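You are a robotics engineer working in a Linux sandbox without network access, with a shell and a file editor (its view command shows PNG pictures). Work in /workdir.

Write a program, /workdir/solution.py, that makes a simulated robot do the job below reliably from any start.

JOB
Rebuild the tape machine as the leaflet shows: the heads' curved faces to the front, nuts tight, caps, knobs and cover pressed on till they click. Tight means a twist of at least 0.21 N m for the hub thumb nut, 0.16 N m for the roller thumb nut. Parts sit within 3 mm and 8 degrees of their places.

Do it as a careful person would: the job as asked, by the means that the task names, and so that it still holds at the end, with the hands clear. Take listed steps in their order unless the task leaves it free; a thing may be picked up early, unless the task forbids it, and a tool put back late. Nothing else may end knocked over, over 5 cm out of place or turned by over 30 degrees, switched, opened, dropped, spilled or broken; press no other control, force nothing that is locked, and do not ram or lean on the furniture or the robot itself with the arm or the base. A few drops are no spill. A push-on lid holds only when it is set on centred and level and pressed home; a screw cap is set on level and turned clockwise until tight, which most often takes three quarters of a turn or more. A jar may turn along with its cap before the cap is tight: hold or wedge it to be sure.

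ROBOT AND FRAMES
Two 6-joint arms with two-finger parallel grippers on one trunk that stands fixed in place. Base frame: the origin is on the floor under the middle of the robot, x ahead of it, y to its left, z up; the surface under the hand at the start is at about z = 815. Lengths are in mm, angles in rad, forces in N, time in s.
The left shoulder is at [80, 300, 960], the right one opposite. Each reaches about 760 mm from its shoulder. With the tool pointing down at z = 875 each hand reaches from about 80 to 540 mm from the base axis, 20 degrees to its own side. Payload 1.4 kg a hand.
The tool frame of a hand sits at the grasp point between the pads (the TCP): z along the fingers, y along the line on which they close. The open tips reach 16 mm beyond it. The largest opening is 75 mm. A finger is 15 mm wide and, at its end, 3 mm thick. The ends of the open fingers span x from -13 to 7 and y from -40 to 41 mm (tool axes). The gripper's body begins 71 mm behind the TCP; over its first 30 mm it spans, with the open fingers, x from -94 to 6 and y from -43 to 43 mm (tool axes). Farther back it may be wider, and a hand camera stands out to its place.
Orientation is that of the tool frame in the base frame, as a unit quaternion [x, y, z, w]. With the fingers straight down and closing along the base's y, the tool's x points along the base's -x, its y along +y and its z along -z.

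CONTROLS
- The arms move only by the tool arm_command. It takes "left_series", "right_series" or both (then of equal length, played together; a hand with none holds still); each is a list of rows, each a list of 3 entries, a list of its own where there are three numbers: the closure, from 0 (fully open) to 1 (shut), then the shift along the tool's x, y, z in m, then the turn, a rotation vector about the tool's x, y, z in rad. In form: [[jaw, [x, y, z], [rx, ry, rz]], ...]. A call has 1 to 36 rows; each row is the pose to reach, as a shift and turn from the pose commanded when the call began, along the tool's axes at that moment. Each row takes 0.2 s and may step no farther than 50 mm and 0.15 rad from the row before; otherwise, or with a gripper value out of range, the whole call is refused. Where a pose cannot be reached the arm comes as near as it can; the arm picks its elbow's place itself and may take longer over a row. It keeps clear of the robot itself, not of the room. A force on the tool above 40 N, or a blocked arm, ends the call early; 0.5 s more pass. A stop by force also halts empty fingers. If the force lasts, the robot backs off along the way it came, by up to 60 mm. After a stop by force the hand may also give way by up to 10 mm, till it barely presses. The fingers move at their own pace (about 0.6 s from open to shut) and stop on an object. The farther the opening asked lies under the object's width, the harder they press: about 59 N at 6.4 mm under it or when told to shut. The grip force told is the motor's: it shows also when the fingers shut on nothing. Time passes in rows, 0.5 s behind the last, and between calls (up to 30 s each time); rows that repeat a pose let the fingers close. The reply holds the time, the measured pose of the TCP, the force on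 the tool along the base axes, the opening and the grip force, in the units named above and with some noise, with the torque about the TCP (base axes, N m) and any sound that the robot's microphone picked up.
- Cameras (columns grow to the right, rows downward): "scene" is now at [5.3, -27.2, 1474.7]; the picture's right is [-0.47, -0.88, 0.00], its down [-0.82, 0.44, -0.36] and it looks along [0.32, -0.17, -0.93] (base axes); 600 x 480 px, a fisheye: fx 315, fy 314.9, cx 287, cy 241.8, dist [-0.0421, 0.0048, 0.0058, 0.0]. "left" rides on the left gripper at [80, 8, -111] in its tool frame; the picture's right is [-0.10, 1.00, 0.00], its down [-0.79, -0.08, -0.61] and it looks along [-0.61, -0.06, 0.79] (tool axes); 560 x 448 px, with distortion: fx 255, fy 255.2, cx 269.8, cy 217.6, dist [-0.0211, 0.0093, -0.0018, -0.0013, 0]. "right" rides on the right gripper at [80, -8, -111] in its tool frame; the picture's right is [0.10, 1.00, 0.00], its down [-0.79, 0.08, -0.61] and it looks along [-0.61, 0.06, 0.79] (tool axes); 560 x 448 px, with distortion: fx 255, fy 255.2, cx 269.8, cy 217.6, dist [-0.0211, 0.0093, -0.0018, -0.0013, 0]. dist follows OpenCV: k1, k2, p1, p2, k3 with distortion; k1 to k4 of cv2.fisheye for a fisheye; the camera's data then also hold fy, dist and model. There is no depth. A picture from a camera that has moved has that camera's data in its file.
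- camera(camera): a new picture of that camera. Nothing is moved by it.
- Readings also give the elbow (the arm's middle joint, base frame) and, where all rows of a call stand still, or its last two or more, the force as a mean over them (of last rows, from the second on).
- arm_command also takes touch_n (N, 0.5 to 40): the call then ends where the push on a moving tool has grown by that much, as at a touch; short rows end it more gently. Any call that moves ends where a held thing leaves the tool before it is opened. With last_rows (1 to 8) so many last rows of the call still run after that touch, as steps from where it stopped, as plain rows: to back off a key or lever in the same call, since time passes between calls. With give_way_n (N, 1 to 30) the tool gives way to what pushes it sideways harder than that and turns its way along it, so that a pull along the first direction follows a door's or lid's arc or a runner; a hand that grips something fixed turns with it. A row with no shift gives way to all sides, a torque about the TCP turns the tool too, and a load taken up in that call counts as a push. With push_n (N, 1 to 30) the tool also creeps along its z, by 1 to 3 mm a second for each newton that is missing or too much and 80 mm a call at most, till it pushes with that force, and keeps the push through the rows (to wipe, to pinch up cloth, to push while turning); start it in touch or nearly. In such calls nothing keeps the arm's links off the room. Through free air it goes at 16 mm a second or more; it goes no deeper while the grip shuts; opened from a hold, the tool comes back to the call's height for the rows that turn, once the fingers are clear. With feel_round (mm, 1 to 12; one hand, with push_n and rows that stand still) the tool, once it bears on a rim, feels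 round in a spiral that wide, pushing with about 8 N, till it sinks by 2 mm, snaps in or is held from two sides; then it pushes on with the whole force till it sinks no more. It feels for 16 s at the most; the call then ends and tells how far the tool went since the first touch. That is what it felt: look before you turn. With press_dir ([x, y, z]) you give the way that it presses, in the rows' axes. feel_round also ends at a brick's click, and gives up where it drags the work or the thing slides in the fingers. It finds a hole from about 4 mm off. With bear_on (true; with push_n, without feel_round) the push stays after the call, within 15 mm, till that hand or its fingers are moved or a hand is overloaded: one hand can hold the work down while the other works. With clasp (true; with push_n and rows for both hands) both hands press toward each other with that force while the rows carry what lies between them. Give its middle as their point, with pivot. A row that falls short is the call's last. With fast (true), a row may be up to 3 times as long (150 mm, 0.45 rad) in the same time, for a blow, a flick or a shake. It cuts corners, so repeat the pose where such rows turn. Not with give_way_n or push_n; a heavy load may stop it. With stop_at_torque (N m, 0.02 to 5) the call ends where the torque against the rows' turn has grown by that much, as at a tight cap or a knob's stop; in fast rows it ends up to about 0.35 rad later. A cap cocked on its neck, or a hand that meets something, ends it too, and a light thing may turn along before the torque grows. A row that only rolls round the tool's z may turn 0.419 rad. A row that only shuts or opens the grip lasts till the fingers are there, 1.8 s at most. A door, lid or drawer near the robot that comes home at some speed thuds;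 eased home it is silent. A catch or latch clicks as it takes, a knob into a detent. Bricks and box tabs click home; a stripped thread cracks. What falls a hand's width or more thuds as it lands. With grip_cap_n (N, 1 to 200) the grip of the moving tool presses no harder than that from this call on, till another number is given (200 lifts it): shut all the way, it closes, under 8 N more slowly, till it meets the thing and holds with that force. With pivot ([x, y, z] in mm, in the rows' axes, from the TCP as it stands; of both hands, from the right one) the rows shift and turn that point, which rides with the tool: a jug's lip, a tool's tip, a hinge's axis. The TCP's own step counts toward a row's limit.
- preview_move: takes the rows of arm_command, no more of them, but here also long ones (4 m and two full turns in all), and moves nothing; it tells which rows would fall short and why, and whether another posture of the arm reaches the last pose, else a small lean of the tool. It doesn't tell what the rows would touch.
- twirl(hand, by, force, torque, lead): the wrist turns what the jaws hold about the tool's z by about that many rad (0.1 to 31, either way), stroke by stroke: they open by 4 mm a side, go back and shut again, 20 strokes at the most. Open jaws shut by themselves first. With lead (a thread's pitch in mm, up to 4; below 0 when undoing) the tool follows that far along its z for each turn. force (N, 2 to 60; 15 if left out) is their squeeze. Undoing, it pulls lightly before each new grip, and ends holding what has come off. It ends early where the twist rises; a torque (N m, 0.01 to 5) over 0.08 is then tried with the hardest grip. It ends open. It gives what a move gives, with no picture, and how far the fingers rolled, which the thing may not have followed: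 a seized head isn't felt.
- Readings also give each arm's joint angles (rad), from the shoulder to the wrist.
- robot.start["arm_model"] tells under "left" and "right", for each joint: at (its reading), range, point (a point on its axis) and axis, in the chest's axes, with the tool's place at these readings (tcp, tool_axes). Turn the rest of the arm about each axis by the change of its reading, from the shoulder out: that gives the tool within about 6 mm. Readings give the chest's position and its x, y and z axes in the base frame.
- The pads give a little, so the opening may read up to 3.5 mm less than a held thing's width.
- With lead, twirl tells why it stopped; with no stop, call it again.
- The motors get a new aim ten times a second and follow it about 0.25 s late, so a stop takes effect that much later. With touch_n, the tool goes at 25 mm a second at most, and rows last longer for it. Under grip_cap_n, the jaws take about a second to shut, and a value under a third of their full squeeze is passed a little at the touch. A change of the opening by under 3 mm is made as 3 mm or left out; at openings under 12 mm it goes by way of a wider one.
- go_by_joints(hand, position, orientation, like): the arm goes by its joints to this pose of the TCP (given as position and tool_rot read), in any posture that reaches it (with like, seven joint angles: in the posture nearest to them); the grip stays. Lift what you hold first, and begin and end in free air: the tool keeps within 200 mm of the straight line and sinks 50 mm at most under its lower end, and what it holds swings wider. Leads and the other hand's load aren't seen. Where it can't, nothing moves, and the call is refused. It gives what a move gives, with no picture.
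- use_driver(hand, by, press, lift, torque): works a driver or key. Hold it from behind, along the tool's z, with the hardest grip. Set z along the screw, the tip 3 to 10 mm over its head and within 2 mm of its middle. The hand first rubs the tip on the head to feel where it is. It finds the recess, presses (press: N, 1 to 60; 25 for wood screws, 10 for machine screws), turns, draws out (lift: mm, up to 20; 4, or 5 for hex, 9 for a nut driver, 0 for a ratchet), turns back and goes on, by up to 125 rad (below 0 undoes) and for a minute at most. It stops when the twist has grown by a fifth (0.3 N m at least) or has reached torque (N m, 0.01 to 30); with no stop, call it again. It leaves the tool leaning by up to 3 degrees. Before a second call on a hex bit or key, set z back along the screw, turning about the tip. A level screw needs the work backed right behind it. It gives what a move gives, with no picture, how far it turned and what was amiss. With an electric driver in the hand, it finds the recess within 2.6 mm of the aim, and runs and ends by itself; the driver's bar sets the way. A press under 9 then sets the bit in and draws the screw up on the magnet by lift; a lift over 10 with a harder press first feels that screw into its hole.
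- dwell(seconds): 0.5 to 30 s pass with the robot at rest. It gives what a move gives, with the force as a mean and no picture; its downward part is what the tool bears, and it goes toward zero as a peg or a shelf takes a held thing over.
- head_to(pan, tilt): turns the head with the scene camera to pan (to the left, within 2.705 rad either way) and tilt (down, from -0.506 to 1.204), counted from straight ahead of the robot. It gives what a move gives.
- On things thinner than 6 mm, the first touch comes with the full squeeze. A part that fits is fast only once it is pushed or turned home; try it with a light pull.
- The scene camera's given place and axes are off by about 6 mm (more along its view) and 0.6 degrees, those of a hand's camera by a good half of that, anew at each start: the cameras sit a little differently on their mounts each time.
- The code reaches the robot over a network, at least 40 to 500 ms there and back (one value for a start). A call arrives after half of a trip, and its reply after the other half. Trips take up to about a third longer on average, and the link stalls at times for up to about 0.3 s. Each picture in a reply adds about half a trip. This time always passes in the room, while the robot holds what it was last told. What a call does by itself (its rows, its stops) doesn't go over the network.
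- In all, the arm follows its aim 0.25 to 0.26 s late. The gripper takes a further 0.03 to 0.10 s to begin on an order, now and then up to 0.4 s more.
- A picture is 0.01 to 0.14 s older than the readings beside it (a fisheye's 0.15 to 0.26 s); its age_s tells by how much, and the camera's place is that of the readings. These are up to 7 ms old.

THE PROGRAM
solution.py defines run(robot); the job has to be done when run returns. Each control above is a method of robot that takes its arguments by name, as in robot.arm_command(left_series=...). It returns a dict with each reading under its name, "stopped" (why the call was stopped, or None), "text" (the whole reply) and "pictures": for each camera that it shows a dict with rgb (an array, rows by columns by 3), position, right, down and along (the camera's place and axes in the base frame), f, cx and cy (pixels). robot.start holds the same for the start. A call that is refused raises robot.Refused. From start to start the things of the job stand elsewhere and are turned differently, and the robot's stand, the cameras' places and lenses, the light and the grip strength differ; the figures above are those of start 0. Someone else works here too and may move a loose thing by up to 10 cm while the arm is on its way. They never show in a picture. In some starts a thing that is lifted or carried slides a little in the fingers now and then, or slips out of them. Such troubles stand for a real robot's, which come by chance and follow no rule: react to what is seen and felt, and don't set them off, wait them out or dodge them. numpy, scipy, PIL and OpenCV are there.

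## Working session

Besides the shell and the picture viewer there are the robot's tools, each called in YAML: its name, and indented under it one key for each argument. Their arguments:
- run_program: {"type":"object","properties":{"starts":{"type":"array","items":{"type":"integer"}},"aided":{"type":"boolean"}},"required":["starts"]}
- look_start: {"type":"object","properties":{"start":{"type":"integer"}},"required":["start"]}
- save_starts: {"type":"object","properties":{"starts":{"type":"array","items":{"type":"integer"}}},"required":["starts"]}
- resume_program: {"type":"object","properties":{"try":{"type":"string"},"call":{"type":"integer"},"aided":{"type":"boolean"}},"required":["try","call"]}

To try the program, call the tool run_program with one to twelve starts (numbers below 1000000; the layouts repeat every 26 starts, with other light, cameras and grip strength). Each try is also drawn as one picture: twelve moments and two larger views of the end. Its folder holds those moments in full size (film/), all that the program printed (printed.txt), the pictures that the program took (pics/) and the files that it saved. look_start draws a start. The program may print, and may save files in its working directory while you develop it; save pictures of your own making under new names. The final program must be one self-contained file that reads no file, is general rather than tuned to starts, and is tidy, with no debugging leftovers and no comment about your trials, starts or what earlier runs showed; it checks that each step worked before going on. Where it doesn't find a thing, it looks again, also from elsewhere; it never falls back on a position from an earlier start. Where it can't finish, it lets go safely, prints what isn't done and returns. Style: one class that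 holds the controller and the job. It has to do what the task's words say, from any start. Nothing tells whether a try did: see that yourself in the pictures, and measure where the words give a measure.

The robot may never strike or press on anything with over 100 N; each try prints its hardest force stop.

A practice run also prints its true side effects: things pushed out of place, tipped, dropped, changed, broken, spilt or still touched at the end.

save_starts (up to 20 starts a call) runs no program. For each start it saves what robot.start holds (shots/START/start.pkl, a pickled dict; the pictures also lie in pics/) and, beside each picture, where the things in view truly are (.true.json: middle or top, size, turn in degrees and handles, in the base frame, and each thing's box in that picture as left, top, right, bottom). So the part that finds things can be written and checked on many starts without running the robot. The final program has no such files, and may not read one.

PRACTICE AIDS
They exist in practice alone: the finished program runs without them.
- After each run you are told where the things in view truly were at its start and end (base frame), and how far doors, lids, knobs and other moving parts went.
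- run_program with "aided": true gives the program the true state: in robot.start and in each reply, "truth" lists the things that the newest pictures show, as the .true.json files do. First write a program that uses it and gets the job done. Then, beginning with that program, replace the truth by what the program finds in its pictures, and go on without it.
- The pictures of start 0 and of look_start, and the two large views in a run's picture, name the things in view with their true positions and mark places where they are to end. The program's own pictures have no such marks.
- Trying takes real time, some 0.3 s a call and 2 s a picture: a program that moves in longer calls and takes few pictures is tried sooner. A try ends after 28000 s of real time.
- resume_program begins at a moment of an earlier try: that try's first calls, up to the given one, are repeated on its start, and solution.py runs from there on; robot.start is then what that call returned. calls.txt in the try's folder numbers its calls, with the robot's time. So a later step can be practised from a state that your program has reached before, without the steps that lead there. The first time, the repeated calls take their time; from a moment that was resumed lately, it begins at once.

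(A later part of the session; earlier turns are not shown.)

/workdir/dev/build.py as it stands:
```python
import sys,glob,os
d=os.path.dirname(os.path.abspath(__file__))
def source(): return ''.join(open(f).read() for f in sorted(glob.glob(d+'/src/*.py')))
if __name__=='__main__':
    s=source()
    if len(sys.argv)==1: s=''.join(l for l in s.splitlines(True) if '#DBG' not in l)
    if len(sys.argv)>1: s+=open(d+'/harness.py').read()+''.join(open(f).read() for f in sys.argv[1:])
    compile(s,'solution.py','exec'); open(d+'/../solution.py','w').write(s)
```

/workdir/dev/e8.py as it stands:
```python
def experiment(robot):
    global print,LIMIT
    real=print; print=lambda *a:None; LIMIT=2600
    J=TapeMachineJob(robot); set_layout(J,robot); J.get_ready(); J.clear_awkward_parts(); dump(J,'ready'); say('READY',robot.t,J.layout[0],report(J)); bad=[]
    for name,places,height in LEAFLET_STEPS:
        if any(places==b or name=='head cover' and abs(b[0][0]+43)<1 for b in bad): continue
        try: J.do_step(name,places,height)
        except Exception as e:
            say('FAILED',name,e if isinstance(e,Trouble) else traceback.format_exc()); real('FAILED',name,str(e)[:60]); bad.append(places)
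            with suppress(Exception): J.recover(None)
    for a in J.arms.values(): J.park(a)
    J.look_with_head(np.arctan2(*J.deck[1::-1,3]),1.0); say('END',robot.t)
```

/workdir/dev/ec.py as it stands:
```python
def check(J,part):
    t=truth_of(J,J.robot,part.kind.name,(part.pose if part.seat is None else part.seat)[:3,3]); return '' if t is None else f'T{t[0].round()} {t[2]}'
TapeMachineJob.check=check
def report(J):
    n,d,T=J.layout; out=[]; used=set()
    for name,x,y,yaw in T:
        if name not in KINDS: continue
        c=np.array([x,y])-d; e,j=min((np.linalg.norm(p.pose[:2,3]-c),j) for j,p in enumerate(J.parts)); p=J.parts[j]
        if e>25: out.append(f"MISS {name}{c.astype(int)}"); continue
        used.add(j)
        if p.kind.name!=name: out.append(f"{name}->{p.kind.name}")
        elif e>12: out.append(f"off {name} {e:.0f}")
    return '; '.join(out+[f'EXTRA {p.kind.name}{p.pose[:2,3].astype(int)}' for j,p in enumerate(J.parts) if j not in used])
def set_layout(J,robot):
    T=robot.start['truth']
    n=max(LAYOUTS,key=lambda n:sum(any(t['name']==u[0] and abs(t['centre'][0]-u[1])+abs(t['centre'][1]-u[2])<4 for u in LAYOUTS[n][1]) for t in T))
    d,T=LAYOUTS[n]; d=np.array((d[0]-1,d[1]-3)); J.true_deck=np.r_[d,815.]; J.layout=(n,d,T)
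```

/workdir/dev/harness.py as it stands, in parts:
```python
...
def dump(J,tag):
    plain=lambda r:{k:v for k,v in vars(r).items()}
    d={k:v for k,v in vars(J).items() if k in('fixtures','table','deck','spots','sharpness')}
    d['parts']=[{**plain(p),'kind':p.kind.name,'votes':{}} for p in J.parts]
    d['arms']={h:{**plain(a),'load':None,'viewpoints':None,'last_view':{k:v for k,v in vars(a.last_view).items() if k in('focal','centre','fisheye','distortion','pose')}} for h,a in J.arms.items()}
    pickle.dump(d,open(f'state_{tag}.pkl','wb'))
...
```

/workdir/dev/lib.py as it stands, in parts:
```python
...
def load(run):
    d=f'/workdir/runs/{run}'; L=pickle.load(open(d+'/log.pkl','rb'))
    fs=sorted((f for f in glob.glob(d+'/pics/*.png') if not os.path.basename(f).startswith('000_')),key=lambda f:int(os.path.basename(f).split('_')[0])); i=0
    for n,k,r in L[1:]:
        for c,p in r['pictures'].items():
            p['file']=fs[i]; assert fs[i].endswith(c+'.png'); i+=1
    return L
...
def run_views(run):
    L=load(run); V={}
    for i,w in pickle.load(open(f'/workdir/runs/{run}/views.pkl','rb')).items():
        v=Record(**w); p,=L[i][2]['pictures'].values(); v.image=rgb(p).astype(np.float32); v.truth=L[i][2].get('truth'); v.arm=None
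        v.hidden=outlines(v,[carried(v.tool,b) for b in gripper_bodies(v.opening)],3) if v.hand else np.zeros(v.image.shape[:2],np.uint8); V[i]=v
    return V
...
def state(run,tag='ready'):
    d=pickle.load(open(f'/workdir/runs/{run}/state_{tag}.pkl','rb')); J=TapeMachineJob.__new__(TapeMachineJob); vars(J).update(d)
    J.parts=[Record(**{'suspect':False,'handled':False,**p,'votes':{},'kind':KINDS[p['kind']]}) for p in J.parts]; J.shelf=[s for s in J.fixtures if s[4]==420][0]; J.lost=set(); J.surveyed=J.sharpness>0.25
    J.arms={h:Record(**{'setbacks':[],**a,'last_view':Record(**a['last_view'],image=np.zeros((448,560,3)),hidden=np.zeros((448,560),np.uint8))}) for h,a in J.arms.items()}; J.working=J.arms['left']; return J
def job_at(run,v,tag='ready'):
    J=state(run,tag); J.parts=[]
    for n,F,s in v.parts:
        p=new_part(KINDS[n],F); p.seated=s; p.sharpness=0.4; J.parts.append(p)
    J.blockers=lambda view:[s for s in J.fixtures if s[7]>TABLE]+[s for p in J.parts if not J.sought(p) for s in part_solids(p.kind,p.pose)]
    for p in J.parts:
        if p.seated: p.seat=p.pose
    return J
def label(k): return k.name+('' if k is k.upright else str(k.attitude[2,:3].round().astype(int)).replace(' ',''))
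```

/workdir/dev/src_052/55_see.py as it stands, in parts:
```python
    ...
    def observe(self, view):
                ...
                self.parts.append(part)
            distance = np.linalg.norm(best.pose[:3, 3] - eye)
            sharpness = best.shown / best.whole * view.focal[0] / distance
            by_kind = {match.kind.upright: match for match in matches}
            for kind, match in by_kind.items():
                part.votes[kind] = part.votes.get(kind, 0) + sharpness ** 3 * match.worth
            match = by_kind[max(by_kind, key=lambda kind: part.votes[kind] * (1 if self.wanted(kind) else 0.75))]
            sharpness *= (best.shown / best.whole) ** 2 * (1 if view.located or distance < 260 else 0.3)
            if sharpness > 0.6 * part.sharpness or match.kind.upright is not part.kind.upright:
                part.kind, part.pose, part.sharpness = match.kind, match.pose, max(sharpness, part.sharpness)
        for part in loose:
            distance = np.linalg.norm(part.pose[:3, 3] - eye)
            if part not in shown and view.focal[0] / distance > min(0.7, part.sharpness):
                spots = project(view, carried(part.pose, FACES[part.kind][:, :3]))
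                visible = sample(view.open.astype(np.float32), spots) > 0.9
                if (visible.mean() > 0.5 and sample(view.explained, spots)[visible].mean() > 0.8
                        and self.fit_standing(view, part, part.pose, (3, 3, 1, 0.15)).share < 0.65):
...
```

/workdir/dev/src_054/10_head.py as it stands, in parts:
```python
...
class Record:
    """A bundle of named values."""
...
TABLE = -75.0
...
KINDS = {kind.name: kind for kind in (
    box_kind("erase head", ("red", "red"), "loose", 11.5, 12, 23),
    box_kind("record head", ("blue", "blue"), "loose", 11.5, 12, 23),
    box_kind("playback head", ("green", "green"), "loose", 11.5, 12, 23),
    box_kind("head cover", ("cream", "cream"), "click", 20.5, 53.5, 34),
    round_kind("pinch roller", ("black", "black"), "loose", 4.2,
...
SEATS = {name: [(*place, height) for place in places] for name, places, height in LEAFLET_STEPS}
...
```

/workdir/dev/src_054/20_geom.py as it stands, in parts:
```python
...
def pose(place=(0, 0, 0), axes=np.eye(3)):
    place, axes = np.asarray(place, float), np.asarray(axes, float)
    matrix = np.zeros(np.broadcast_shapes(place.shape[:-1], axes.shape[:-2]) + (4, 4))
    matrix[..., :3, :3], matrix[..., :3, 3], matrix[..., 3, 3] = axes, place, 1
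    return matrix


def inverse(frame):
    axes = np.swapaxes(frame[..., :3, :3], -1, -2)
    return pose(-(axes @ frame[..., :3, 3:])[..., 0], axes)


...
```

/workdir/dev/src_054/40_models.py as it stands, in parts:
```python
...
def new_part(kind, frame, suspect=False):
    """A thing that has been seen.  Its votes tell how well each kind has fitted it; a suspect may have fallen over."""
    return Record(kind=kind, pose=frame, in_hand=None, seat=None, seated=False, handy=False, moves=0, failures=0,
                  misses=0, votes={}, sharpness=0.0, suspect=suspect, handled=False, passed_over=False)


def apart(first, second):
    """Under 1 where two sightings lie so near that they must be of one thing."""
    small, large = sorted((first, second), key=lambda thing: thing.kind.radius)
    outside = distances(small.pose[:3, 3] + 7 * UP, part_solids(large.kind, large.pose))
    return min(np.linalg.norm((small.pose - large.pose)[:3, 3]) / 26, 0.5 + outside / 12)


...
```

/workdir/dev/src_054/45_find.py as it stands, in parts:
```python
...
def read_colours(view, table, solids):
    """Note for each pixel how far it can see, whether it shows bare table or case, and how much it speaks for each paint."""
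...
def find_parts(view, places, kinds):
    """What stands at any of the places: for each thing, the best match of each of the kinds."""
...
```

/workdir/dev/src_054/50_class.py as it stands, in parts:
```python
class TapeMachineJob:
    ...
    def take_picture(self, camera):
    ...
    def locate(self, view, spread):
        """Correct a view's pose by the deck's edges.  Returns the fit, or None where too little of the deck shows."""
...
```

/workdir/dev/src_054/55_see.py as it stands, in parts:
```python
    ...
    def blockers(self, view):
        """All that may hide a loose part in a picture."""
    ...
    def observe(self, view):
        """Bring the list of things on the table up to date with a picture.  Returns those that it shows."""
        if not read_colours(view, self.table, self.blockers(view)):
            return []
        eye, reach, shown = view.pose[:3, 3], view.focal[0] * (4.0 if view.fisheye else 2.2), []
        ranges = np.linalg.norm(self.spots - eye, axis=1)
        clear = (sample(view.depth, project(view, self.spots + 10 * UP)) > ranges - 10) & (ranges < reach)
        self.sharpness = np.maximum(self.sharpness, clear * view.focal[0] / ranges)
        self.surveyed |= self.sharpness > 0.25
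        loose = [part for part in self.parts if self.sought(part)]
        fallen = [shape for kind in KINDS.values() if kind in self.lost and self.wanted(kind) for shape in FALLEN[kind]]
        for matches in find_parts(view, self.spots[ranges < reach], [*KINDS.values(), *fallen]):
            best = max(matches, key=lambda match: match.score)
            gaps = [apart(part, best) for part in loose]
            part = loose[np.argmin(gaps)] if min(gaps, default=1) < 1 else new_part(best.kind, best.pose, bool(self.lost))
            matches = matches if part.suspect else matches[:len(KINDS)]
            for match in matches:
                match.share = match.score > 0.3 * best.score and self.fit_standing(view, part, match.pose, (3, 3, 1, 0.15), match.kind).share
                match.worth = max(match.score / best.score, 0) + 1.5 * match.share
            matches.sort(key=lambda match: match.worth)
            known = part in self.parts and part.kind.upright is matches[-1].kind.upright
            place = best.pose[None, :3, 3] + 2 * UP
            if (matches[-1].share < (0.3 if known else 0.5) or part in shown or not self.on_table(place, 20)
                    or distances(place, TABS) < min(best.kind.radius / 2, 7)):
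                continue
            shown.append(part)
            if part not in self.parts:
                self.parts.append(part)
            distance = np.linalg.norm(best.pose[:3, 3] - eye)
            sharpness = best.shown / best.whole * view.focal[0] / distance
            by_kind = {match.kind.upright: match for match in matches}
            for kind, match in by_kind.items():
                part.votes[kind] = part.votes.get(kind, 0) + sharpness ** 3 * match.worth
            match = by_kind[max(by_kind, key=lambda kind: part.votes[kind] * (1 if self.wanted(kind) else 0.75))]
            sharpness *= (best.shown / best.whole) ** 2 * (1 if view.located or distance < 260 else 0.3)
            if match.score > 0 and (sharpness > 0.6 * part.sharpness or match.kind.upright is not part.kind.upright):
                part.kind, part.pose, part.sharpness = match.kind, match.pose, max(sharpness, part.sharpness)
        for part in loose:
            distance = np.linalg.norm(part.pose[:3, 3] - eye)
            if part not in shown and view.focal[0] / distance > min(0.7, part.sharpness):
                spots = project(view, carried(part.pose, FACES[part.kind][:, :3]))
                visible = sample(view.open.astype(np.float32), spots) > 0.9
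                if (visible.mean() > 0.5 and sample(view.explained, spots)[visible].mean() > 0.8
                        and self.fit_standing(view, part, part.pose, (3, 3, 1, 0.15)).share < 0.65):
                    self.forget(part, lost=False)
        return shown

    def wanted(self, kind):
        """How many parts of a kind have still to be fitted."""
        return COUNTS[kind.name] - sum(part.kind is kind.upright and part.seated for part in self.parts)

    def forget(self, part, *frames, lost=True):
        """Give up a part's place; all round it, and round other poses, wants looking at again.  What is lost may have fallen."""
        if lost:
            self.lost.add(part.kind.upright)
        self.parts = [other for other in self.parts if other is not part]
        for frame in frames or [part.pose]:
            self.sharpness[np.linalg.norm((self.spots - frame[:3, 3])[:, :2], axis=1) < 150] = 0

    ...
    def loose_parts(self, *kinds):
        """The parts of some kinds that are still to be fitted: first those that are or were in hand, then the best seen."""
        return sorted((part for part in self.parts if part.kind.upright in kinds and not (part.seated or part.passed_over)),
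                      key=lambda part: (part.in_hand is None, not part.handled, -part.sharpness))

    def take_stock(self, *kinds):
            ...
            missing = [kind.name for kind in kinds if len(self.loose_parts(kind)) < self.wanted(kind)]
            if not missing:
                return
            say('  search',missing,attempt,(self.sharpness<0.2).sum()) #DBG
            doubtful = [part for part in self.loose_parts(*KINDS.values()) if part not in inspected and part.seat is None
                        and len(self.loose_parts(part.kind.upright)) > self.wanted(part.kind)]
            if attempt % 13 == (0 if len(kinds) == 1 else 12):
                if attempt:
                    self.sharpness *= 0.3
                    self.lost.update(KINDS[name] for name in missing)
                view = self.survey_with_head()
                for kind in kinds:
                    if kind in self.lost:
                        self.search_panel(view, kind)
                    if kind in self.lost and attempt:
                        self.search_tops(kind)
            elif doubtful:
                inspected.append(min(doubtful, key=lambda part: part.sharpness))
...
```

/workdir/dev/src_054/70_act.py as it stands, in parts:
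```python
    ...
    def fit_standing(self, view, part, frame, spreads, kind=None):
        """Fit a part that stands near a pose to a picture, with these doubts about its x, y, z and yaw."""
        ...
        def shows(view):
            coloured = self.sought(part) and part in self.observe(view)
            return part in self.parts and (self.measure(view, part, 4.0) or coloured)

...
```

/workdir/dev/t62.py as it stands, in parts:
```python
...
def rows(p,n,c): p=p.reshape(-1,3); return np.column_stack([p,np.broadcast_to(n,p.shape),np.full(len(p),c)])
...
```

```bash
cd /workdir/dev; export OMP_NUM_THREADS=1; cat > t151.py <<'EOF'
from lib import *
import sys
def scene(J,run,n):
    f=f'../runs/{run}/pics/{n:03d}_scene'; p=json.load(open(f+'.json')); p['rgb']=cv2.imread(f+'.png')[...,::-1]
    J.robot=Record(camera=lambda camera:{'pictures':{camera:p}},log=[]); v=J.take_picture('scene'); v.pose=inverse(J.deck)@v.told; v.call=n
    J.locate(v,np.diag([10]*3+[0.02]*3)**2); return v
for votes in (0.3,3,30):
    J=state('051_start1028'); J.parts=[]
    for n in (6,9,12,15): J.observe(scene(J,'054_start352',n))
    s=[p for p in J.parts if np.linalg.norm(p.pose[:2,3]-(-84,278))<15][0]
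    if votes==.3: print(s.kind.name,s.pose[:2,3].round(),{k.name:round(v,2) for k,v in s.votes.items() if v>.1})
    k=votes/max(s.votes.values()); s.votes={a:b*k for a,b in s.votes.items()}; s.sharpness=1.5
    for name in ('erase head','record head'):
        for p in J.loose_parts(KINDS[name])[:1]: p.pose=p.seat=pose(SEATS[name][0]); p.seated=True
    J.forget(J.loose_parts(KINDS['playback head'])[0])
    for n in (121,124,127,178,181,184):
        v=scene(J,'054_start352',n); J.observe(v)
        print(votes,n,v.located,[(label(p.kind),*p.pose[:2,3].round().astype(int).tolist()) for p in J.parts if np.linalg.norm(p.pose[:2,3]-(-110,275))<50])
EOF
python3 t151.py
```

```text
capstan sleeve [-82. 279.] {'level knob': np.float64(0.12), 'roller thumb nut': np.float64(0.25), 'capstan sleeve': np.float64(0.37)}
0.3 121 True [('capstan sleeve', -82, 279), ('roller thumb nut', -141, 272)]
0.3 124 True [('capstan sleeve', -82, 279), ('roller thumb nut', -139, 272)]
0.3 127 True [('capstan sleeve', -82, 279), ('roller thumb nut', -140, 272)]
0.3 178 True [('playback head', -103, 278), ('roller thumb nut', -141, 272)]
0.3 181 True [('playback head', -103, 278), ('roller thumb nut', -141, 272)]
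0.3 184 True [('playback head', -103, 278), ('roller thumb nut', -140, 272)]
3 121 True [('capstan sleeve', -82, 279), ('roller thumb nut', -141, 272)]
3 124 True [('capstan sleeve', -82, 279), ('roller thumb nut', -139, 272)]
3 127 True [('capstan sleeve', -82, 279), ('roller thumb nut', -140, 272)]
3 178 True [('capstan sleeve', -82, 279), ('roller thumb nut', -141, 272)]
3 181 True [('capstan sleeve', -82, 279), ('roller thumb nut', -141, 272)]
3 184 True [('capstan sleeve', -82, 279), ('roller thumb nut', -140, 272)]
30 121 True [('capstan sleeve', -82, 279), ('roller thumb nut', -141, 272)]
30 124 True [('capstan sleeve', -82, 279), ('roller thumb nut', -139, 272)]
30 127 True [('capstan sleeve', -82, 279), ('roller thumb nut', -140, 272)]
30 178 True [('capstan sleeve', -82, 279), ('roller thumb nut', -141, 272)]
30 181 True [('capstan sleeve', -82, 279), ('roller thumb nut', -141, 272)]
30 184 True [('capstan sleeve', -82, 279), ('roller thumb nut', -140, 272)]
```

```bash
cd /workdir/dev; export OMP_NUM_THREADS=1; cat > t152.py <<'EOF'
from lib import *
import sys,time
t0=time.time(); rows=[]; runs=[d.split('/')[2] for d in sorted(glob.glob('../runs/05[013]*/state_ready.pkl'))][int(sys.argv[1])::2]
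for run in runs:
    V=run_views(run); keys=sorted(V); keys=keys[1:4]+keys[4:10:2]+keys[10:110:9]
    for i in keys:
        v=V[i]
        if not v.truth or not hasattr(v,'parts'): continue
        J=job_at(run,v)
        if not read_colours(v,J.table,J.blockers(v)): continue
        eye=v.pose[:3,3]; reach=v.focal[0]*(4.0 if v.fisheye else 2.2)
        n,d,T=J.layout; T=[(name,np.array([x,y])-d) for name,x,y,yaw in T if name in KINDS]
        T=[(a,b) for a,b in T if any(nm==a and np.linalg.norm(F[:2,3]-b)<12 for nm,F,s in v.parts)]
        for matches in find_parts(v,J.spots[np.linalg.norm(J.spots-eye,axis=1)<reach],list(KINDS.values())):
            best=max(matches,key=lambda m:m.score)
            near=[(apart(Record(kind=KINDS[a],pose=pose((*b,TABLE))),best),a,np.linalg.norm(best.pose[:2,3]-b)) for a,b in T]
            if not near or min(near)[0]>=1: continue
            g,name,dist=min(near); own=[m for m in matches if m.kind.name==name][0]; r=own.score/best.score; share=1
            if r<.5:
                J.parts=[p for p in J.parts]; P=min(J.parts,key=lambda p:np.linalg.norm((p.pose-best.pose)[:3,3]))
                share=max(J.fit_standing(v,P,m.pose,(3,3,1,.15),m.kind).share for m in matches if m.score>.3*best.score)
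            rows.append((run,i,v.fisheye,name,best.kind.name,r,g,dist,share,best.shown/best.whole*v.focal[0]/np.linalg.norm(best.pose[:3,3]-eye)))
    pickle.dump(rows,open(f'own{sys.argv[1]}.pkl','wb'))
    if time.time()-t0>330: break
EOF
timeout 500 python3 t152.py 0 & timeout 500 python3 t152.py 1; wait; python3 - <<'EOF'
import pickle,numpy as np
R=pickle.load(open('own0.pkl','rb'))+pickle.load(open('own1.pkl','rb')); r=np.array([x[5] for x in R]); print(len(R),len({x[0] for x in R}),[(t,int((r<=t).sum())) for t in (0,.1,.2,.3,.5)])
for x in R:
    if x[5]<.3 and x[8]>=.5: print(x[0][2:],x[1],'head' if x[2] else 'hand',x[3],'->',x[4],*np.round(x[5:],2))
EOF
```

```text
Traceback (most recent call last):
  File "/workdir/dev/t152.py", line 12, in <module>
    n,d,T=J.layout; T=[(name,np.array([x,y])-d) for name,x,y,yaw in T if name in KINDS]
          ^^^^^^^^
AttributeError: 'TapeMachineJob' object has no attribute 'layout'
Traceback (most recent call last):
  File "/workdir/dev/t152.py", line 12, in <module>
    n,d,T=J.layout; T=[(name,np.array([x,y])-d) for name,x,y,yaw in T if name in KINDS]
          ^^^^^^^^
AttributeError: 'TapeMachineJob' object has no attribute 'layout'
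Traceback (most recent call last):
  File "<stdin>", line 2, in <module>
FileNotFoundError: [Errno 2] No such file or directory: 'own0.pkl'
```

```bash
cd /workdir/dev; export OMP_NUM_THREADS=1; grep -n "LAYOUTS" *.py | cut -c1-140 | head -4; python3 - <<'EOF'
s=open('t152.py').read()
s=s.replace("n,d,T=J.layout; T=[(name,np.array([x,y])-d) for name,x,y,yaw in T if name in KINDS]","d,T=LAYOUTS[int(run.split('start')[1])%26]; d=np.array((d[0]-1,d[1]-3)); T=[(name,np.array([x,y])-d) for name,x,y,yaw in T if name in KINDS]")
s=s.replace("import sys,time","import sys,time\nexec([l for l in open('../runs/053_start1049/solution.py') if l.startswith('LAYOUTS')][0])")
open('t152.py','w').write(s)
EOF
timeout 500 python3 t152.py 0 & timeout 500 python3 t152.py 1; wait; cat > t153.py <<'EOF'
import pickle,numpy as np
R=pickle.load(open('own0.pkl','rb'))+pickle.load(open('own1.pkl','rb')); r=np.array([x[5] for x in R]); print(len(R),len({x[0] for x in R}),[(t,int((r<=t).sum())) for t in (0,.1,.2,.3,.5)])
for x in [x for x in R if x[5]<.3 and x[8]>=.5][:40]: print(x[0][2:],x[1],'head' if x[2] else 'hand',x[3],'->',x[4],*np.round(x[5:],2))
EOF
python3 t153.py
```

```text
aid.py:1:LAYOUTS={0: ((425.0, -225.0), [('reel table', 605.0, 68.0, -28.0), ('hub adaptor', 612.0, -172.0, 7.0), ('guide roller', 621.0, 226
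aid.py:4:    n=max(LAYOUTS,key=lambda n:sum(any(t['name']==u[0] and abs(t['centre'][0]-u[1])+abs(t['centre'][1]-u[2])<4 for u in LAYOUTS[n][
aid.py:5:    d,T=LAYOUTS[n]; d=(d[0]-1,d[1]-3); J.true_deck=np.r_[d,815.]; say('layout',n,d)
aid_old.py:1:LAYOUTS={0: ((425.0, -225.0), [('reel table', 605.0, 68.0, -28.0), ('hub adaptor', 612.0, -172.0, 7.0), ('guide roller', 621.0,
1309 29 [(0, 3), (0.1, 6), (0.2, 7), (0.3, 8), (0.5, 11)]
0_start1015 203 hand roller thumb nut -> head cover 0.01 0.71 59.04 0.69 1.31
0_start1025 25 hand roller cap -> roller thumb nut 0.0 -0.08 4.7 0.59 0.44
3_start1046 59 hand playback head -> head cover 0.0 -0.08 31.07 0.58 0.9
```

```bash
cd /workdir/dev; export OMP_NUM_THREADS=1; python3 - <<'EOF'
p='src/55_see.py'; s=open(p).read()
a=s.index('            gaps = [apart(part, best) for part in loose]'); b=s.index('            known = part in self.parts and')
s=s[:a]+'''            matches = [match for match in matches if match.score > 0.3 * best.score]
            gaps = [apart(part, best) * (1 if any(match.kind.upright is part.kind.upright for match in matches) else 2) for part in loose]
            part = loose[np.argmin(gaps)] if min(gaps, default=1) < 1 else new_part(best.kind, best.pose, bool(self.lost))
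            matches = [match for match in matches if part.suspect or match.kind is match.kind.upright]
            if not matches:
                continue
            for match in matches:
                match.share = self.fit_standing(view, part, match.pose, (3, 3, 1, 0.15), match.kind).share
                match.worth = match.score / best.score + 1.5 * match.share
            matches.sort(key=lambda match: match.worth)
'''+s[b:]
old='if match.score > 0 and (sharpness > 0.6 * part.sharpness or match.kind.upright is not part.kind.upright):'
assert old in s
s=s.replace(old,'if sharpness > 0.6 * part.sharpness or match.kind.upright is not part.kind.upright:')
old='''                    self.forget(part, lost=False)
        return shown
'''
assert old in s
s=s.replace(old,'''                    self.forget(part, lost=bool(self.lost) and len(self.loose_parts(part.kind.upright)) <= self.wanted(part.kind))
        return shown
''')
old='''                    self.sharpness *= 0.3
'''
assert old in s
s=s.replace(old,old+'''                    inspected.clear()
''')
old='''        """Bring the list of things on the table up to date with a picture.  Returns those that it shows."""
'''
s=s.replace(old,'''        """Bring the list of things on the table up to date with a picture.  Returns those that it shows.

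        A part that is gone from its place after another has fallen may have been knocked over by that.
        """
''')
open(p,'w').write(s)
EOF
python3 t151.py | tail -12; grep -n "self.lost" src/*.py | cut -c1-175
```

```text
3 121 True [('capstan sleeve', -82, 279), ('playback head[100]', -104, 282), ('roller thumb nut', -141, 272)]
3 124 True [('capstan sleeve', -82, 279), ('playback head[100]', -103, 281), ('roller thumb nut', -139, 272)]
3 127 True [('capstan sleeve', -82, 279), ('playback head[100]', -104, 281), ('roller thumb nut', -140, 272)]
3 178 True [('capstan sleeve', -82, 279), ('playback head[100]', -104, 281), ('roller thumb nut', -141, 272)]
3 181 True [('capstan sleeve', -82, 279), ('playback head[100]', -103, 281), ('roller thumb nut', -141, 272)]
3 184 True [('capstan sleeve', -82, 279), ('playback head[100]', -104, 282), ('roller thumb nut', -140, 272)]
30 121 True [('capstan sleeve', -82, 279), ('playback head[100]', -104, 282), ('roller thumb nut', -141, 272)]
30 124 True [('capstan sleeve', -82, 279), ('playback head[100]', -103, 281), ('roller thumb nut', -139, 272)]
30 127 True [('capstan sleeve', -82, 279), ('playback head[100]', -104, 281), ('roller thumb nut', -140, 272)]
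30 178 True [('capstan sleeve', -82, 279), ('playback head[100]', -104, 281), ('roller thumb nut', -141, 272)]
30 181 True [('capstan sleeve', -82, 279), ('playback head[100]', -103, 281), ('roller thumb nut', -141, 272)]
30 184 True [('capstan sleeve', -82, 279), ('playback head[100]', -104, 282), ('roller thumb nut', -140, 272)]
src/50_class.py:8:        self.parts, self.lost = [], set()
src/55_see.py:34:        fallen = [shape for kind in KINDS.values() if kind in self.lost and self.wanted(kind) for shape in FALLEN[kind]]
src/55_see.py:39:            part = loose[np.argmin(gaps)] if min(gaps, default=1) < 1 else new_part(best.kind, best.pose, bool(self.lost))
src/55_see.py:71:                    self.forget(part, lost=bool(self.lost) and len(self.loose_parts(part.kind.upright)) <= self.wanted(part.kind))
src/55_see.py:81:            self.lost.add(part.kind.upright)
src/55_see.py:150:        return part.suspect and part.kind.upright in self.lost and part.seat is None
src/55_see.py:246:                    self.lost.update(KINDS[name] for name in missing)
src/55_see.py:249:                    if kind in self.lost:
src/55_see.py:251:                    if kind in self.lost and attempt:
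src/80_job.py:24:        if len(self.loose_parts(kind)) < (len(seats) if kind in self.lost else 1):
src/80_job.py:118:                    self.lost.add(kind)
```

```bash
cd /workdir/dev; python3 build.py; awk '{ if (length>m) m=length } END {print m, NR}' ../solution.py; cp ../solution.py final_055.py; rm -rf src_055; cp -r src src_055; python3 build.py aid.py ec.py e8.py; python3 -c "import ast;ast.parse(open('/workdir/solution.py').read());print('ok')"
```

```text
148 2677
ok
```

run_program:
  starts: [352,354,342,347,1012,1032,1037,1042,1013,334]
  aided: true

```text
start 352: the program ran to its end; ended at 1377 s after 525 calls; force stops 0; side effects: none; picture: runs/055_start352/film.png
truly, at the start (base frame, mm): reel table middle [701.0, 257.0, 747.0], turned 85.0 degrees; hub adaptor middle [402.0, 534.0, 753.0], turned -30.0 degrees; guide roller middle [382.0, 372.0, 750.0], turned 127.0 degrees; hub adaptor middle [475.0, -487.0, 753.0], turned 9.0 degrees; guide roller middle [598.0, -334.0, 750.0], turned -125.0 degrees; erase head middle [458.0, 385.0, 751.0], turned -72.0 degrees; record head middle [302.0, 265.0, 751.0], turned -78.0 degrees; playback head middle [435.0, 300.0, 751.0], turned -73.0 degrees; capstan sleeve middle [391.0, 300.0, 752.0], turned 21.0 degrees; pinch roller middle [313.0, -4.0, 750.0], turned -125.0 degrees; hub thumb nut middle [524.0, 307.0, 748.0], turned 69.0 degrees; roller cap middle [610.0, 449.0, 747.0], turned -121.0 degrees; level knob middle [423.0, 462.0, 750.0], turned -55.0 degrees; hub thumb nut middle [538.0, -240.0, 748.0], turned -110.0 degrees; roller cap middle [465.0, -229.0, 747.0], turned -37.0 degrees; level knob middle [315.0, -317.0, 750.0], turned -12.0 degrees
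truly, at the end (base frame, mm): reel table middle [530.0, 137.0, 822.0], turned 62.0 degrees; hub adaptor middle [530.0, 136.0, 842.0], turned -92.0 degrees; guide roller middle [430.0, 177.0, 825.0], turned 94.0 degrees; reel table middle [530.0, -93.0, 822.0], turned -112.0 degrees; hub adaptor middle [530.0, -93.0, 842.0], turned 54.0 degrees; guide roller middle [430.0, -133.0, 825.0], turned -104.0 degrees; capstan sleeve middle [447.0, -66.0, 827.0], turned 14.0 degrees; pinch roller middle [409.0, -72.0, 825.0], turned 114.0 degrees; hub thumb nut middle [530.0, 137.0, 863.0], turned 47.0 degrees; roller cap middle [430.0, 177.0, 843.0], turned -152.0 degrees; level knob middle [377.0, 147.0, 827.0], turned -98.0 degrees; hub thumb nut middle [530.0, -93.0, 863.0], turned -105.0 degrees; roller cap middle [430.0, -133.0, 843.0], turned 24.0 degrees; level knob middle [377.0, 92.0, 827.0], turned 40.0 degrees; head cover middle [435.0, 22.0, 832.0], turned -90.0 degrees; roller thumb nut middle [409.0, -72.0, 843.0], turned 32.0 degrees
truly, parts that move: tape machine deck rewind key slides from 0 (shut) to 2 (open) mm: -0 at the start, -0 to -0 on the way, -0 at the end

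start 354: the program ran to its end; ended at 1512 s after 531 calls; force stops 0; side effects: none; picture: runs/055_start354/film.png
truly, at the start (base frame, mm): reel table middle [727.0, 194.0, 747.0], turned 107.0 degrees; hub adaptor middle [644.0, 387.0, 753.0], turned -50.0 degrees; guide roller middle [544.0, 228.0, 750.0], turned 36.0 degrees; reel table middle [665.0, -542.0, 747.0], turned 11.0 degrees; hub adaptor middle [381.0, -253.0, 753.0], turned -173.0 degrees; guide roller middle [345.0, -406.0, 750.0], turned -53.0 degrees; erase head middle [407.0, 195.0, 751.0], turned -59.0 degrees; record head middle [377.0, 120.0, 751.0], turned -61.0 degrees; playback head middle [464.0, 125.0, 751.0], turned -48.0 degrees; capstan sleeve middle [489.0, 356.0, 752.0], turned -12.0 degrees; pinch roller middle [389.0, -547.0, 750.0], turned 160.0 degrees; hub thumb nut middle [584.0, 164.0, 748.0], turned -91.0 degrees; roller cap middle [430.0, 289.0, 747.0], turned -66.0 degrees; level knob middle [410.0, 243.0, 750.0], turned 4.0 degrees; roller cap middle [570.0, -455.0, 747.0], turned -81.0 degrees; level knob middle [462.0, -563.0, 750.0], turned -69.0 degrees
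truly, at the end (base frame, mm): reel table middle [580.0, -13.0, 822.0], turned 77.0 degrees; hub adaptor middle [580.0, -13.0, 842.0], turned -95.0 degrees; guide roller middle [480.0, 27.0, 825.0], turned 6.0 degrees; reel table middle [580.0, -243.0, 822.0], turned 50.0 degrees; hub adaptor middle [580.0, -243.0, 842.0], turned -164.0 degrees; guide roller middle [480.0, -283.0, 825.0], turned -31.0 degrees; erase head middle [482.0, -94.0, 831.0], turned -90.0 degrees; pinch roller middle [459.0, -222.0, 825.0], turned -157.0 degrees; hub thumb nut middle [580.0, -13.0, 863.0], turned -128.0 degrees; roller cap middle [480.0, 27.0, 843.0], turned -96.0 degrees; level knob middle [427.0, -3.0, 827.0], turned -26.0 degrees; hub thumb nut middle [580.0, -243.0, 863.0], turned -127.0 degrees; roller cap middle [480.0, -283.0, 843.0], turned -59.0 degrees; level knob middle [427.0, -58.0, 827.0], turned 4.0 degrees; head cover middle [485.0, -128.0, 832.0], turned -90.0 degrees; roller thumb nut middle [459.0, -222.0, 843.0], turned -30.0 degrees

start 342: the program ran to its end; ended at 2590 s after 847 calls; force stops 0; side effects: none; picture: runs/055_start342/film.png
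truly, at the start (base frame, mm): reel table middle [722.0, 329.0, 747.0], turned -82.0 degrees; hub adaptor middle [618.0, 500.0, 753.0], turned 119.0 degrees; guide roller middle [314.0, 125.0, 750.0], turned -7.0 degrees; reel table middle [583.0, -178.0, 747.0], turned -176.0 degrees; hub adaptor middle [509.0, -289.0, 753.0], turned 66.0 degrees; guide roller middle [300.0, -32.0, 750.0], turned 100.0 degrees; erase head middle [435.0, 377.0, 751.0], turned -74.0 degrees; record head middle [309.0, 350.0, 751.0], turned -115.0 degrees; playback head middle [413.0, 324.0, 751.0], turned -112.0 degrees; capstan sleeve middle [597.0, 340.0, 752.0], turned 1.0 degrees; pinch roller middle [638.0, -286.0, 750.0], turned -150.0 degrees; hub thumb nut middle [535.0, 347.0, 748.0], turned 39.0 degrees; roller cap middle [355.0, 400.0, 747.0], turned -22.0 degrees; level knob middle [375.0, 444.0, 750.0], turned -69.0 degrees; hub thumb nut middle [385.0, -145.0, 748.0], turned -121.0 degrees; roller cap middle [390.0, -347.0, 747.0], turned 151.0 degrees
truly, at the end (base frame, mm): reel table middle [530.0, 187.0, 822.0], turned -97.0 degrees; hub adaptor middle [530.0, 187.0, 842.0], turned 81.0 degrees; guide roller middle [430.0, 227.0, 825.0], turned 68.0 degrees; reel table middle [530.0, -43.0, 822.0], turned 146.0 degrees; hub adaptor middle [530.0, -43.0, 842.0], turned 99.0 degrees; guide roller middle [430.0, -83.0, 825.0], turned -13.0 degrees; erase head middle [433.0, 106.0, 831.0], turned -91.0 degrees; record head middle [433.0, 72.0, 831.0], turned -94.0 degrees; playback head middle [432.0, 38.0, 831.0], turned -90.0 degrees; capstan sleeve middle [447.0, -16.0, 827.0], turned -15.0 degrees; pinch roller middle [409.0, -22.0, 825.0], turned 177.0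 degrees; hub thumb nut middle [530.0, 187.0, 863.0], turned 10.0 degrees; roller cap middle [430.0, 227.0, 843.0], turned -52.0 degrees; level knob middle [377.0, 197.0, 827.0], turned -106.0 degrees; hub thumb nut middle [530.0, -43.0, 863.0], turned 99.0 degrees; roller cap middle [430.0, -83.0, 843.0], turned -178.0 degrees
FAILED head cover no head cover was found

start 347: the program ran to its end; ended at 1977 s after 755 calls; force stops 0; side effects: none; picture: runs/055_start347/film.png
truly, at the start (base frame, mm): reel table middle [492.0, 503.0, 747.0], turned -26.0 degrees; hub adaptor middle [635.0, 248.0, 753.0], turned 143.0 degrees; hub adaptor middle [419.0, -561.0, 753.0], turned 176.0 degrees; guide roller middle [729.0, -244.0, 750.0], turned 28.0 degrees; erase head middle [533.0, 321.0, 751.0], turned 77.0 degrees; record head middle [379.0, 218.0, 751.0], turned -71.0 degrees; playback head middle [446.0, 206.0, 751.0], turned -69.0 degrees; capstan sleeve middle [367.0, 136.0, 752.0], turned -43.0 degrees; pinch roller middle [581.0, -488.0, 750.0], turned -163.0 degrees; hub thumb nut middle [433.0, 273.0, 748.0], turned 122.0 degrees; level knob middle [385.0, 363.0, 750.0], turned -148.0 degrees; hub thumb nut middle [471.0, -271.0, 748.0], turned 29.0 degrees; roller cap middle [539.0, -350.0, 747.0], turned 90.0 degrees; level knob middle [461.0, -408.0, 750.0], turned -70.0 degrees; head cover middle [397.0, -384.0, 757.0], turned -90.0 degrees; roller thumb nut middle [485.0, -341.0, 748.0], turned -20.0 degrees
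truly, at the end (base frame, mm): reel table middle [580.0, 87.0, 822.0], turned -70.0 degrees; hub adaptor middle [580.0, 87.0, 842.0], turned 131.0 degrees; guide roller middle [480.0, 127.0, 825.0], turned -100.0 degrees; reel table middle [579.0, -143.0, 822.0], turned 58.0 degrees; hub adaptor middle [580.0, -143.0, 842.0], turned -131.0 degrees; guide roller middle [480.0, -183.0, 825.0], turned 12.0 degrees; capstan sleeve middle [497.0, -116.0, 827.0], turned -20.0 degrees; pinch roller middle [459.0, -122.0, 825.0], turned -117.0 degrees; hub thumb nut middle [580.0, 87.0, 863.0], turned 96.0 degrees; roller cap middle [480.0, 127.0, 843.0], turned 170.0 degrees; level knob middle [427.0, 97.0, 827.0], turned 173.0 degrees; hub thumb nut middle [580.0, -143.0, 863.0], turned -24.0 degrees; roller cap middle [480.0, -183.0, 843.0], turned 114.0 degrees; level knob middle [427.0, 42.0, 827.0], turned -11.0 degrees; head cover middle [485.0, -28.0, 832.0], turned -90.0 degrees; roller thumb nut middle [459.0, -122.0, 843.0], turned 8.0 degrees
truly, parts that move: tape machine deck rewind key slides from 0 (shut) to 2 (open) mm: -0 at the start, -0 to -0 on the way, -0 at the end; tape machine deck stop key slides from 0 (shut) to 2 (open) mm: -0 at the start, -0 to -0 on the way, -0 at the end

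start 1012: the program ran to its end; ended at 1195 s after 457 calls; force stops 0; side effects: none; picture: runs/055_start1012/film.png
truly, at the start (base frame, mm): reel table middle [621.0, 22.0, 747.0], turned 164.0 degrees; hub adaptor middle [425.0, 277.0, 753.0], turned 155.0 degrees; guide roller middle [293.0, 245.0, 750.0], turned 167.0 degrees; reel table middle [535.0, -670.0, 747.0], turned -131.0 degrees; hub adaptor middle [280.0, -679.0, 753.0], turned -105.0 degrees; guide roller middle [585.0, -476.0, 750.0], turned 72.0 degrees; erase head middle [397.0, 74.0, 751.0], turned -91.0 degrees; record head middle [248.0, 34.0, 751.0], turned -59.0 degrees; playback head middle [340.0, -7.0, 751.0], turned -99.0 degrees; capstan sleeve middle [526.0, 183.0, 752.0], turned 96.0 degrees; pinch roller middle [559.0, -577.0, 750.0], turned 47.0 degrees; hub thumb nut middle [538.0, 4.0, 748.0], turned -106.0 degrees; roller cap middle [323.0, 139.0, 747.0], turned -51.0 degrees; level knob middle [489.0, 113.0, 750.0], turned -114.0 degrees; hub thumb nut middle [525.0, -500.0, 748.0], turned -68.0 degrees; roller cap middle [428.0, -623.0, 747.0], turned 73.0 degrees
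truly, at the end (base frame, mm): reel table middle [480.0, -113.0, 822.0], turned 150.0 degrees; hub adaptor middle [480.0, -113.0, 842.0], turned 110.0 degrees; guide roller middle [380.0, -73.0, 825.0], turned 152.0 degrees; reel table middle [480.0, -343.0, 822.0], turned -92.0 degrees; hub adaptor middle [480.0, -343.0, 842.0], turned -45.0 degrees; guide roller middle [380.0, -383.0, 825.0], turned 64.0 degrees; erase head middle [382.0, -194.0, 831.0], turned -90.0 degrees; pinch roller middle [359.0, -322.0, 825.0], turned 77.0 degrees; hub thumb nut middle [480.0, -113.0, 863.0], turned -79.0 degrees; roller cap middle [380.0, -73.0, 843.0], turned -81.0 degrees; level knob middle [327.0, -103.0, 827.0], turned -152.0 degrees; hub thumb nut middle [480.0, -343.0, 863.0], turned -55.0 degrees; roller cap middle [380.0, -383.0, 843.0], turned 73.0 degrees; level knob middle [327.0, -158.0, 827.0], turned 103.0 degrees; head cover middle [385.0, -228.0, 832.0], turned 90.0 degrees; roller thumb nut middle [359.0, -322.0, 843.0], turned -57.0 degrees

start 1032: the program ran to its end; ended at 1227 s after 477 calls; force stops 0; side effects: none; picture: runs/055_start1032/film.png
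truly, at the start (base frame, mm): reel table middle [628.0, 219.0, 747.0], turned 68.0 degrees; hub adaptor middle [656.0, 367.0, 753.0], turned 44.0 degrees; reel table middle [636.0, 74.0, 747.0], turned 148.0 degrees; hub adaptor middle [624.0, -377.0, 753.0], turned -13.0 degrees; guide roller middle [482.0, -322.0, 750.0], turned -170.0 degrees; erase head middle [283.0, 387.0, 751.0], turned 165.0 degrees; record head middle [259.0, 261.0, 751.0], turned 101.0 degrees; playback head middle [388.0, 304.0, 751.0], turned -98.0 degrees; capstan sleeve middle [548.0, 549.0, 752.0], turned 8.0 degrees; pinch roller middle [396.0, -397.0, 750.0], turned 32.0 degrees; hub thumb nut middle [496.0, 367.0, 748.0], turned -11.0 degrees; roller cap middle [443.0, 432.0, 747.0], turned -118.0 degrees; level knob middle [341.0, 375.0, 750.0], turned 17.0 degrees; hub thumb nut middle [504.0, -179.0, 748.0], turned -53.0 degrees; level knob middle [370.0, -256.0, 750.0], turned -84.0 degrees; head cover middle [281.0, -218.0, 757.0], turned -73.0 degrees
truly, at the end (base frame, mm): reel table middle [480.0, 187.0, 822.0], turned 91.0 degrees; hub adaptor middle [480.0, 187.0, 842.0], turned 22.0 degrees; guide roller middle [380.0, 227.0, 825.0], turned -162.0 degrees; reel table middle [480.0, -43.0, 822.0], turned -166.0 degrees; hub adaptor middle [480.0, -43.0, 842.0], turned 33.0 degrees; guide roller middle [380.0, -83.0, 825.0], turned -131.0 degrees; capstan sleeve middle [397.0, -16.0, 827.0], turned -38.0 degrees; pinch roller middle [359.0, -22.0, 825.0], turned 84.0 degrees; hub thumb nut middle [480.0, 187.0, 863.0], turned -44.0 degrees; roller cap middle [380.0, 227.0, 843.0], turned -149.0 degrees; level knob middle [327.0, 197.0, 827.0], turned -21.0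 degrees; hub thumb nut middle [480.0, -43.0, 863.0], turned -111.0 degrees; roller cap middle [380.0, -83.0, 843.0], turned 153.0 degrees; level knob middle [327.0, 142.0, 827.0], turned -31.0 degrees; head cover middle [385.0, 72.0, 832.0], turned -90.0 degrees; roller thumb nut middle [359.0, -22.0, 843.0], turned 43.0 degrees

start 1037: the program ran to its end; ended at 2130 s after 695 calls; force stops 0; side effects: none; picture: runs/055_start1037/film.png
truly, at the start (base frame, mm): reel table middle [364.0, 139.0, 747.0], turned 111.0 degrees; hub adaptor middle [372.0, 255.0, 753.0], turned -168.0 degrees; guide roller middle [796.0, 403.0, 750.0], turned -179.0 degrees; reel table middle [711.0, 91.0, 747.0], turned 130.0 degrees; hub adaptor middle [385.0, -363.0, 753.0], turned -63.0 degrees; guide roller middle [549.0, -385.0, 750.0], turned -14.0 degrees; erase head middle [359.0, 395.0, 751.0], turned -86.0 degrees; record head middle [374.0, 346.0, 751.0], turned -106.0 degrees; playback head middle [466.0, 358.0, 751.0], turned -71.0 degrees; capstan sleeve middle [441.0, 280.0, 752.0], turned -172.0 degrees; pinch roller middle [709.0, -417.0, 750.0], turned 149.0 degrees; hub thumb nut middle [545.0, 390.0, 748.0], turned -63.0 degrees; roller cap middle [609.0, 349.0, 747.0], turned -154.0 degrees; level knob middle [422.0, 469.0, 750.0], turned -15.0 degrees; hub thumb nut middle [634.0, -197.0, 748.0], turned -118.0 degrees; roller cap middle [510.0, -307.0, 747.0], turned 19.0 degrees
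truly, at the end (base frame, mm): reel table middle [580.0, -43.0, 822.0], turned 81.0 degrees; hub adaptor middle [580.0, 187.0, 842.0], turned -176.0 degrees; guide roller middle [481.0, 227.0, 825.0], turned -178.0 degrees; reel table middle [580.0, 187.0, 822.0], turned 169.0 degrees; hub adaptor middle [580.0, -44.0, 842.0], turned -27.0 degrees; guide roller middle [480.0, -83.0, 825.0], turned 16.0 degrees; capstan sleeve middle [497.0, -16.0, 827.0], turned 77.0 degrees; pinch roller middle [459.0, -22.0, 825.0], turned 143.0 degrees; hub thumb nut middle [580.0, 187.0, 863.0], turned -102.0 degrees; roller cap middle [480.0, 227.0, 843.0], turned -171.0 degrees; level knob middle [427.0, 197.0, 827.0], turned -52.0 degrees; hub thumb nut middle [580.0, -43.0, 863.0], turned -120.0 degrees; roller cap middle [480.0, -83.0, 843.0], turned 28.0 degrees; level knob middle [427.0, 142.0, 827.0], turned -70.0 degrees; head cover middle [485.0, 72.0, 832.0], turned -90.0 degrees; roller thumb nut middle [459.0, -22.0, 843.0], turned -76.0 degrees

start 1042: the program ran to its end; ended at 1604 s after 566 calls; force stops 0; side effects: none; picture: runs/055_start1042/film.png
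truly, at the start (base frame, mm): reel table middle [512.0, -80.0, 747.0], turned 25.0 degrees; hub adaptor middle [409.0, 302.0, 753.0], turned 154.0 degrees; guide roller middle [184.0, 133.0, 750.0], turned 154.0 degrees; reel table middle [513.0, -222.0, 747.0], turned 64.0 degrees; hub adaptor middle [439.0, -400.0, 753.0], turned 98.0 degrees; guide roller middle [520.0, -556.0, 750.0], turned 4.0 degrees; erase head middle [206.0, 190.0, 751.0], turned -122.0 degrees; record head middle [261.0, 203.0, 751.0], turned -64.0 degrees; playback head middle [294.0, 93.0, 751.0], turned -122.0 degrees; capstan sleeve middle [169.0, 14.0, 752.0], turned -9.0 degrees; hub thumb nut middle [415.0, 149.0, 748.0], turned -79.0 degrees; roller cap middle [281.0, 298.0, 747.0], turned -102.0 degrees; level knob middle [193.0, 236.0, 750.0], turned 103.0 degrees; hub thumb nut middle [296.0, -446.0, 748.0], turned -86.0 degrees; roller cap middle [381.0, -536.0, 747.0], turned -86.0 degrees; level knob middle [375.0, -396.0, 750.0], turned -98.0 degrees
truly, at the end (base frame, mm): reel table middle [380.0, -13.0, 822.0], turned 41.0 degrees; hub adaptor middle [380.0, -13.0, 842.0], turned 109.0 degrees; guide roller middle [280.0, 27.0, 825.0], turned 101.0 degrees; reel table middle [380.0, -243.0, 822.0], turned 60.0 degrees; hub adaptor middle [380.0, -243.0, 842.0], turned 127.0 degrees; guide roller middle [280.0, -283.0, 825.0], turned 42.0 degrees; capstan sleeve middle [297.0, -216.0, 827.0], turned 30.0 degrees; pinch roller middle [259.0, -222.0, 825.0], turned 69.0 degrees; hub thumb nut middle [380.0, -13.0, 863.0], turned -110.0 degrees; roller cap middle [280.0, 27.0, 843.0], turned -156.0 degrees; level knob middle [227.0, -3.0, 827.0], turned 104.0 degrees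; hub thumb nut middle [380.0, -243.0, 863.0], turned -45.0 degrees; roller cap middle [280.0, -283.0, 843.0], turned -40.0 degrees; level knob middle [227.0, -58.0, 827.0], turned -22.0 degrees; head cover middle [285.0, -128.0, 832.0], turned 90.0 degrees; roller thumb nut middle [259.0, -222.0, 843.0], turned 155.0 degrees

start 1013: the program ran to its end; ended at 2575 s after 854 calls; force stops 1, the hardest at 42 N; side effects: none; picture: runs/055_start1013/film.png
truly, at the start (base frame, mm): reel table middle [529.0, 603.0, 747.0], turned 18.0 degrees; hub adaptor middle [548.0, 348.0, 753.0], turned 19.0 degrees; guide roller middle [428.0, 414.0, 750.0], turned -126.0 degrees; reel table middle [544.0, -129.0, 747.0], turned -85.0 degrees; hub adaptor middle [601.0, -337.0, 753.0], turned 65.0 degrees; guide roller middle [379.0, -370.0, 750.0], turned -46.0 degrees; erase head middle [357.0, 489.0, 751.0], turned -57.0 degrees; record head middle [245.0, 438.0, 751.0], turned 150.0 degrees; playback head middle [415.0, 338.0, 751.0], turned -76.0 degrees; capstan sleeve middle [193.0, 264.0, 752.0], turned 79.0 degrees; pinch roller middle [233.0, 137.0, 750.0], turned -156.0 degrees; hub thumb nut middle [366.0, 375.0, 748.0], turned -107.0 degrees; roller cap middle [487.0, 485.0, 747.0], turned -92.0 degrees; level knob middle [425.0, 550.0, 750.0], turned -76.0 degrees; hub thumb nut middle [410.0, -179.0, 748.0], turned -105.0 degrees; roller cap middle [490.0, -264.0, 747.0], turned -49.0 degrees
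truly, at the end (base frame, mm): reel table middle [430.0, 237.0, 822.0], turned -26.0 degrees; hub adaptor middle [430.0, 237.0, 842.0], turned 5.0 degrees; guide roller middle [330.0, 277.0, 825.0], turned -148.0 degrees; reel table middle [430.0, 7.0, 822.0], turned -57.0 degrees; hub adaptor middle [430.0, 7.0, 842.0], turned 110.0 degrees; guide roller middle [330.0, -33.0, 825.0], turned 12.0 degrees; erase head middle [333.0, 155.0, 831.0], turned -90.0 degrees; record head middle [333.0, 122.0, 831.0], turned -92.0 degrees; playback head middle [332.0, 88.0, 831.0], turned -90.0 degrees; capstan sleeve middle [347.0, 34.0, 827.0], turned -39.0 degrees; pinch roller middle [309.0, 28.0, 825.0], turned 172.0 degrees; hub thumb nut middle [430.0, 237.0, 863.0], turned -157.0 degrees; roller cap middle [330.0, 277.0, 843.0], turned -138.0 degrees; level knob middle [277.0, 247.0, 827.0], turned -120.0 degrees; hub thumb nut middle [430.0, 7.0, 863.0], turned -95.0 degrees; roller cap middle [330.0, -33.0, 843.0], turned -12.0 degrees
FAILED head cover the head cover could not be fitted

start 334: the program ran to its end; ended at 1501 s after 498 calls; force stops 0; side effects: none; picture: runs/055_start334/film.png
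truly, at the start (base frame, mm): reel table middle [546.0, 498.0, 747.0], turned -174.0 degrees; hub adaptor middle [643.0, 337.0, 753.0], turned -148.0 degrees; guide roller middle [272.0, 483.0, 750.0], turned 43.0 degrees; reel table middle [646.0, -220.0, 747.0], turned -82.0 degrees; hub adaptor middle [509.0, -206.0, 753.0], turned -82.0 degrees; guide roller middle [376.0, -382.0, 750.0], turned -112.0 degrees; erase head middle [370.0, 384.0, 751.0], turned 72.0 degrees; record head middle [286.0, 310.0, 751.0], turned -67.0 degrees; playback head middle [337.0, 315.0, 751.0], turned -99.0 degrees; capstan sleeve middle [246.0, 244.0, 752.0], turned 95.0 degrees; pinch roller middle [608.0, -74.0, 750.0], turned 30.0 degrees; hub thumb nut middle [564.0, 303.0, 748.0], turned -99.0 degrees; roller cap middle [430.0, 504.0, 747.0], turned -125.0 degrees; level knob middle [336.0, 450.0, 750.0], turned -123.0 degrees; hub thumb nut middle [450.0, -183.0, 748.0], turned -89.0 degrees; roller cap middle [304.0, -248.0, 747.0], turned -119.0 degrees
truly, at the end (base frame, mm): reel table middle [480.0, 187.0, 822.0], turned 148.0 degrees; hub adaptor middle [480.0, 187.0, 842.0], turned -171.0 degrees; guide roller middle [380.0, 227.0, 825.0], turned -10.0 degrees; reel table middle [480.0, -43.0, 822.0], turned -59.0 degrees; hub adaptor middle [480.0, -43.0, 842.0], turned -69.0 degrees; guide roller middle [380.0, -83.0, 825.0], turned -60.0 degrees; capstan sleeve middle [397.0, -16.0, 827.0], turned 146.0 degrees; pinch roller middle [359.0, -22.0, 825.0], turned 57.0 degrees; hub thumb nut middle [480.0, 187.0, 863.0], turned -153.0 degrees; roller cap middle [380.0, 227.0, 843.0], turned -171.0 degrees; level knob middle [327.0, 197.0, 827.0], turned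 -168.0 degrees; hub thumb nut middle [480.0, -43.0, 863.0], turned -80.0 degrees; roller cap middle [380.0, -83.0, 843.0], turned -96.0 degrees; level knob middle [327.0, 142.0, 827.0], turned 61.0 degrees; head cover middle [385.0, 72.0, 832.0], turned -90.0 degrees; roller thumb nut middle [359.0, -22.0, 843.0], turned -169.0 degrees
```

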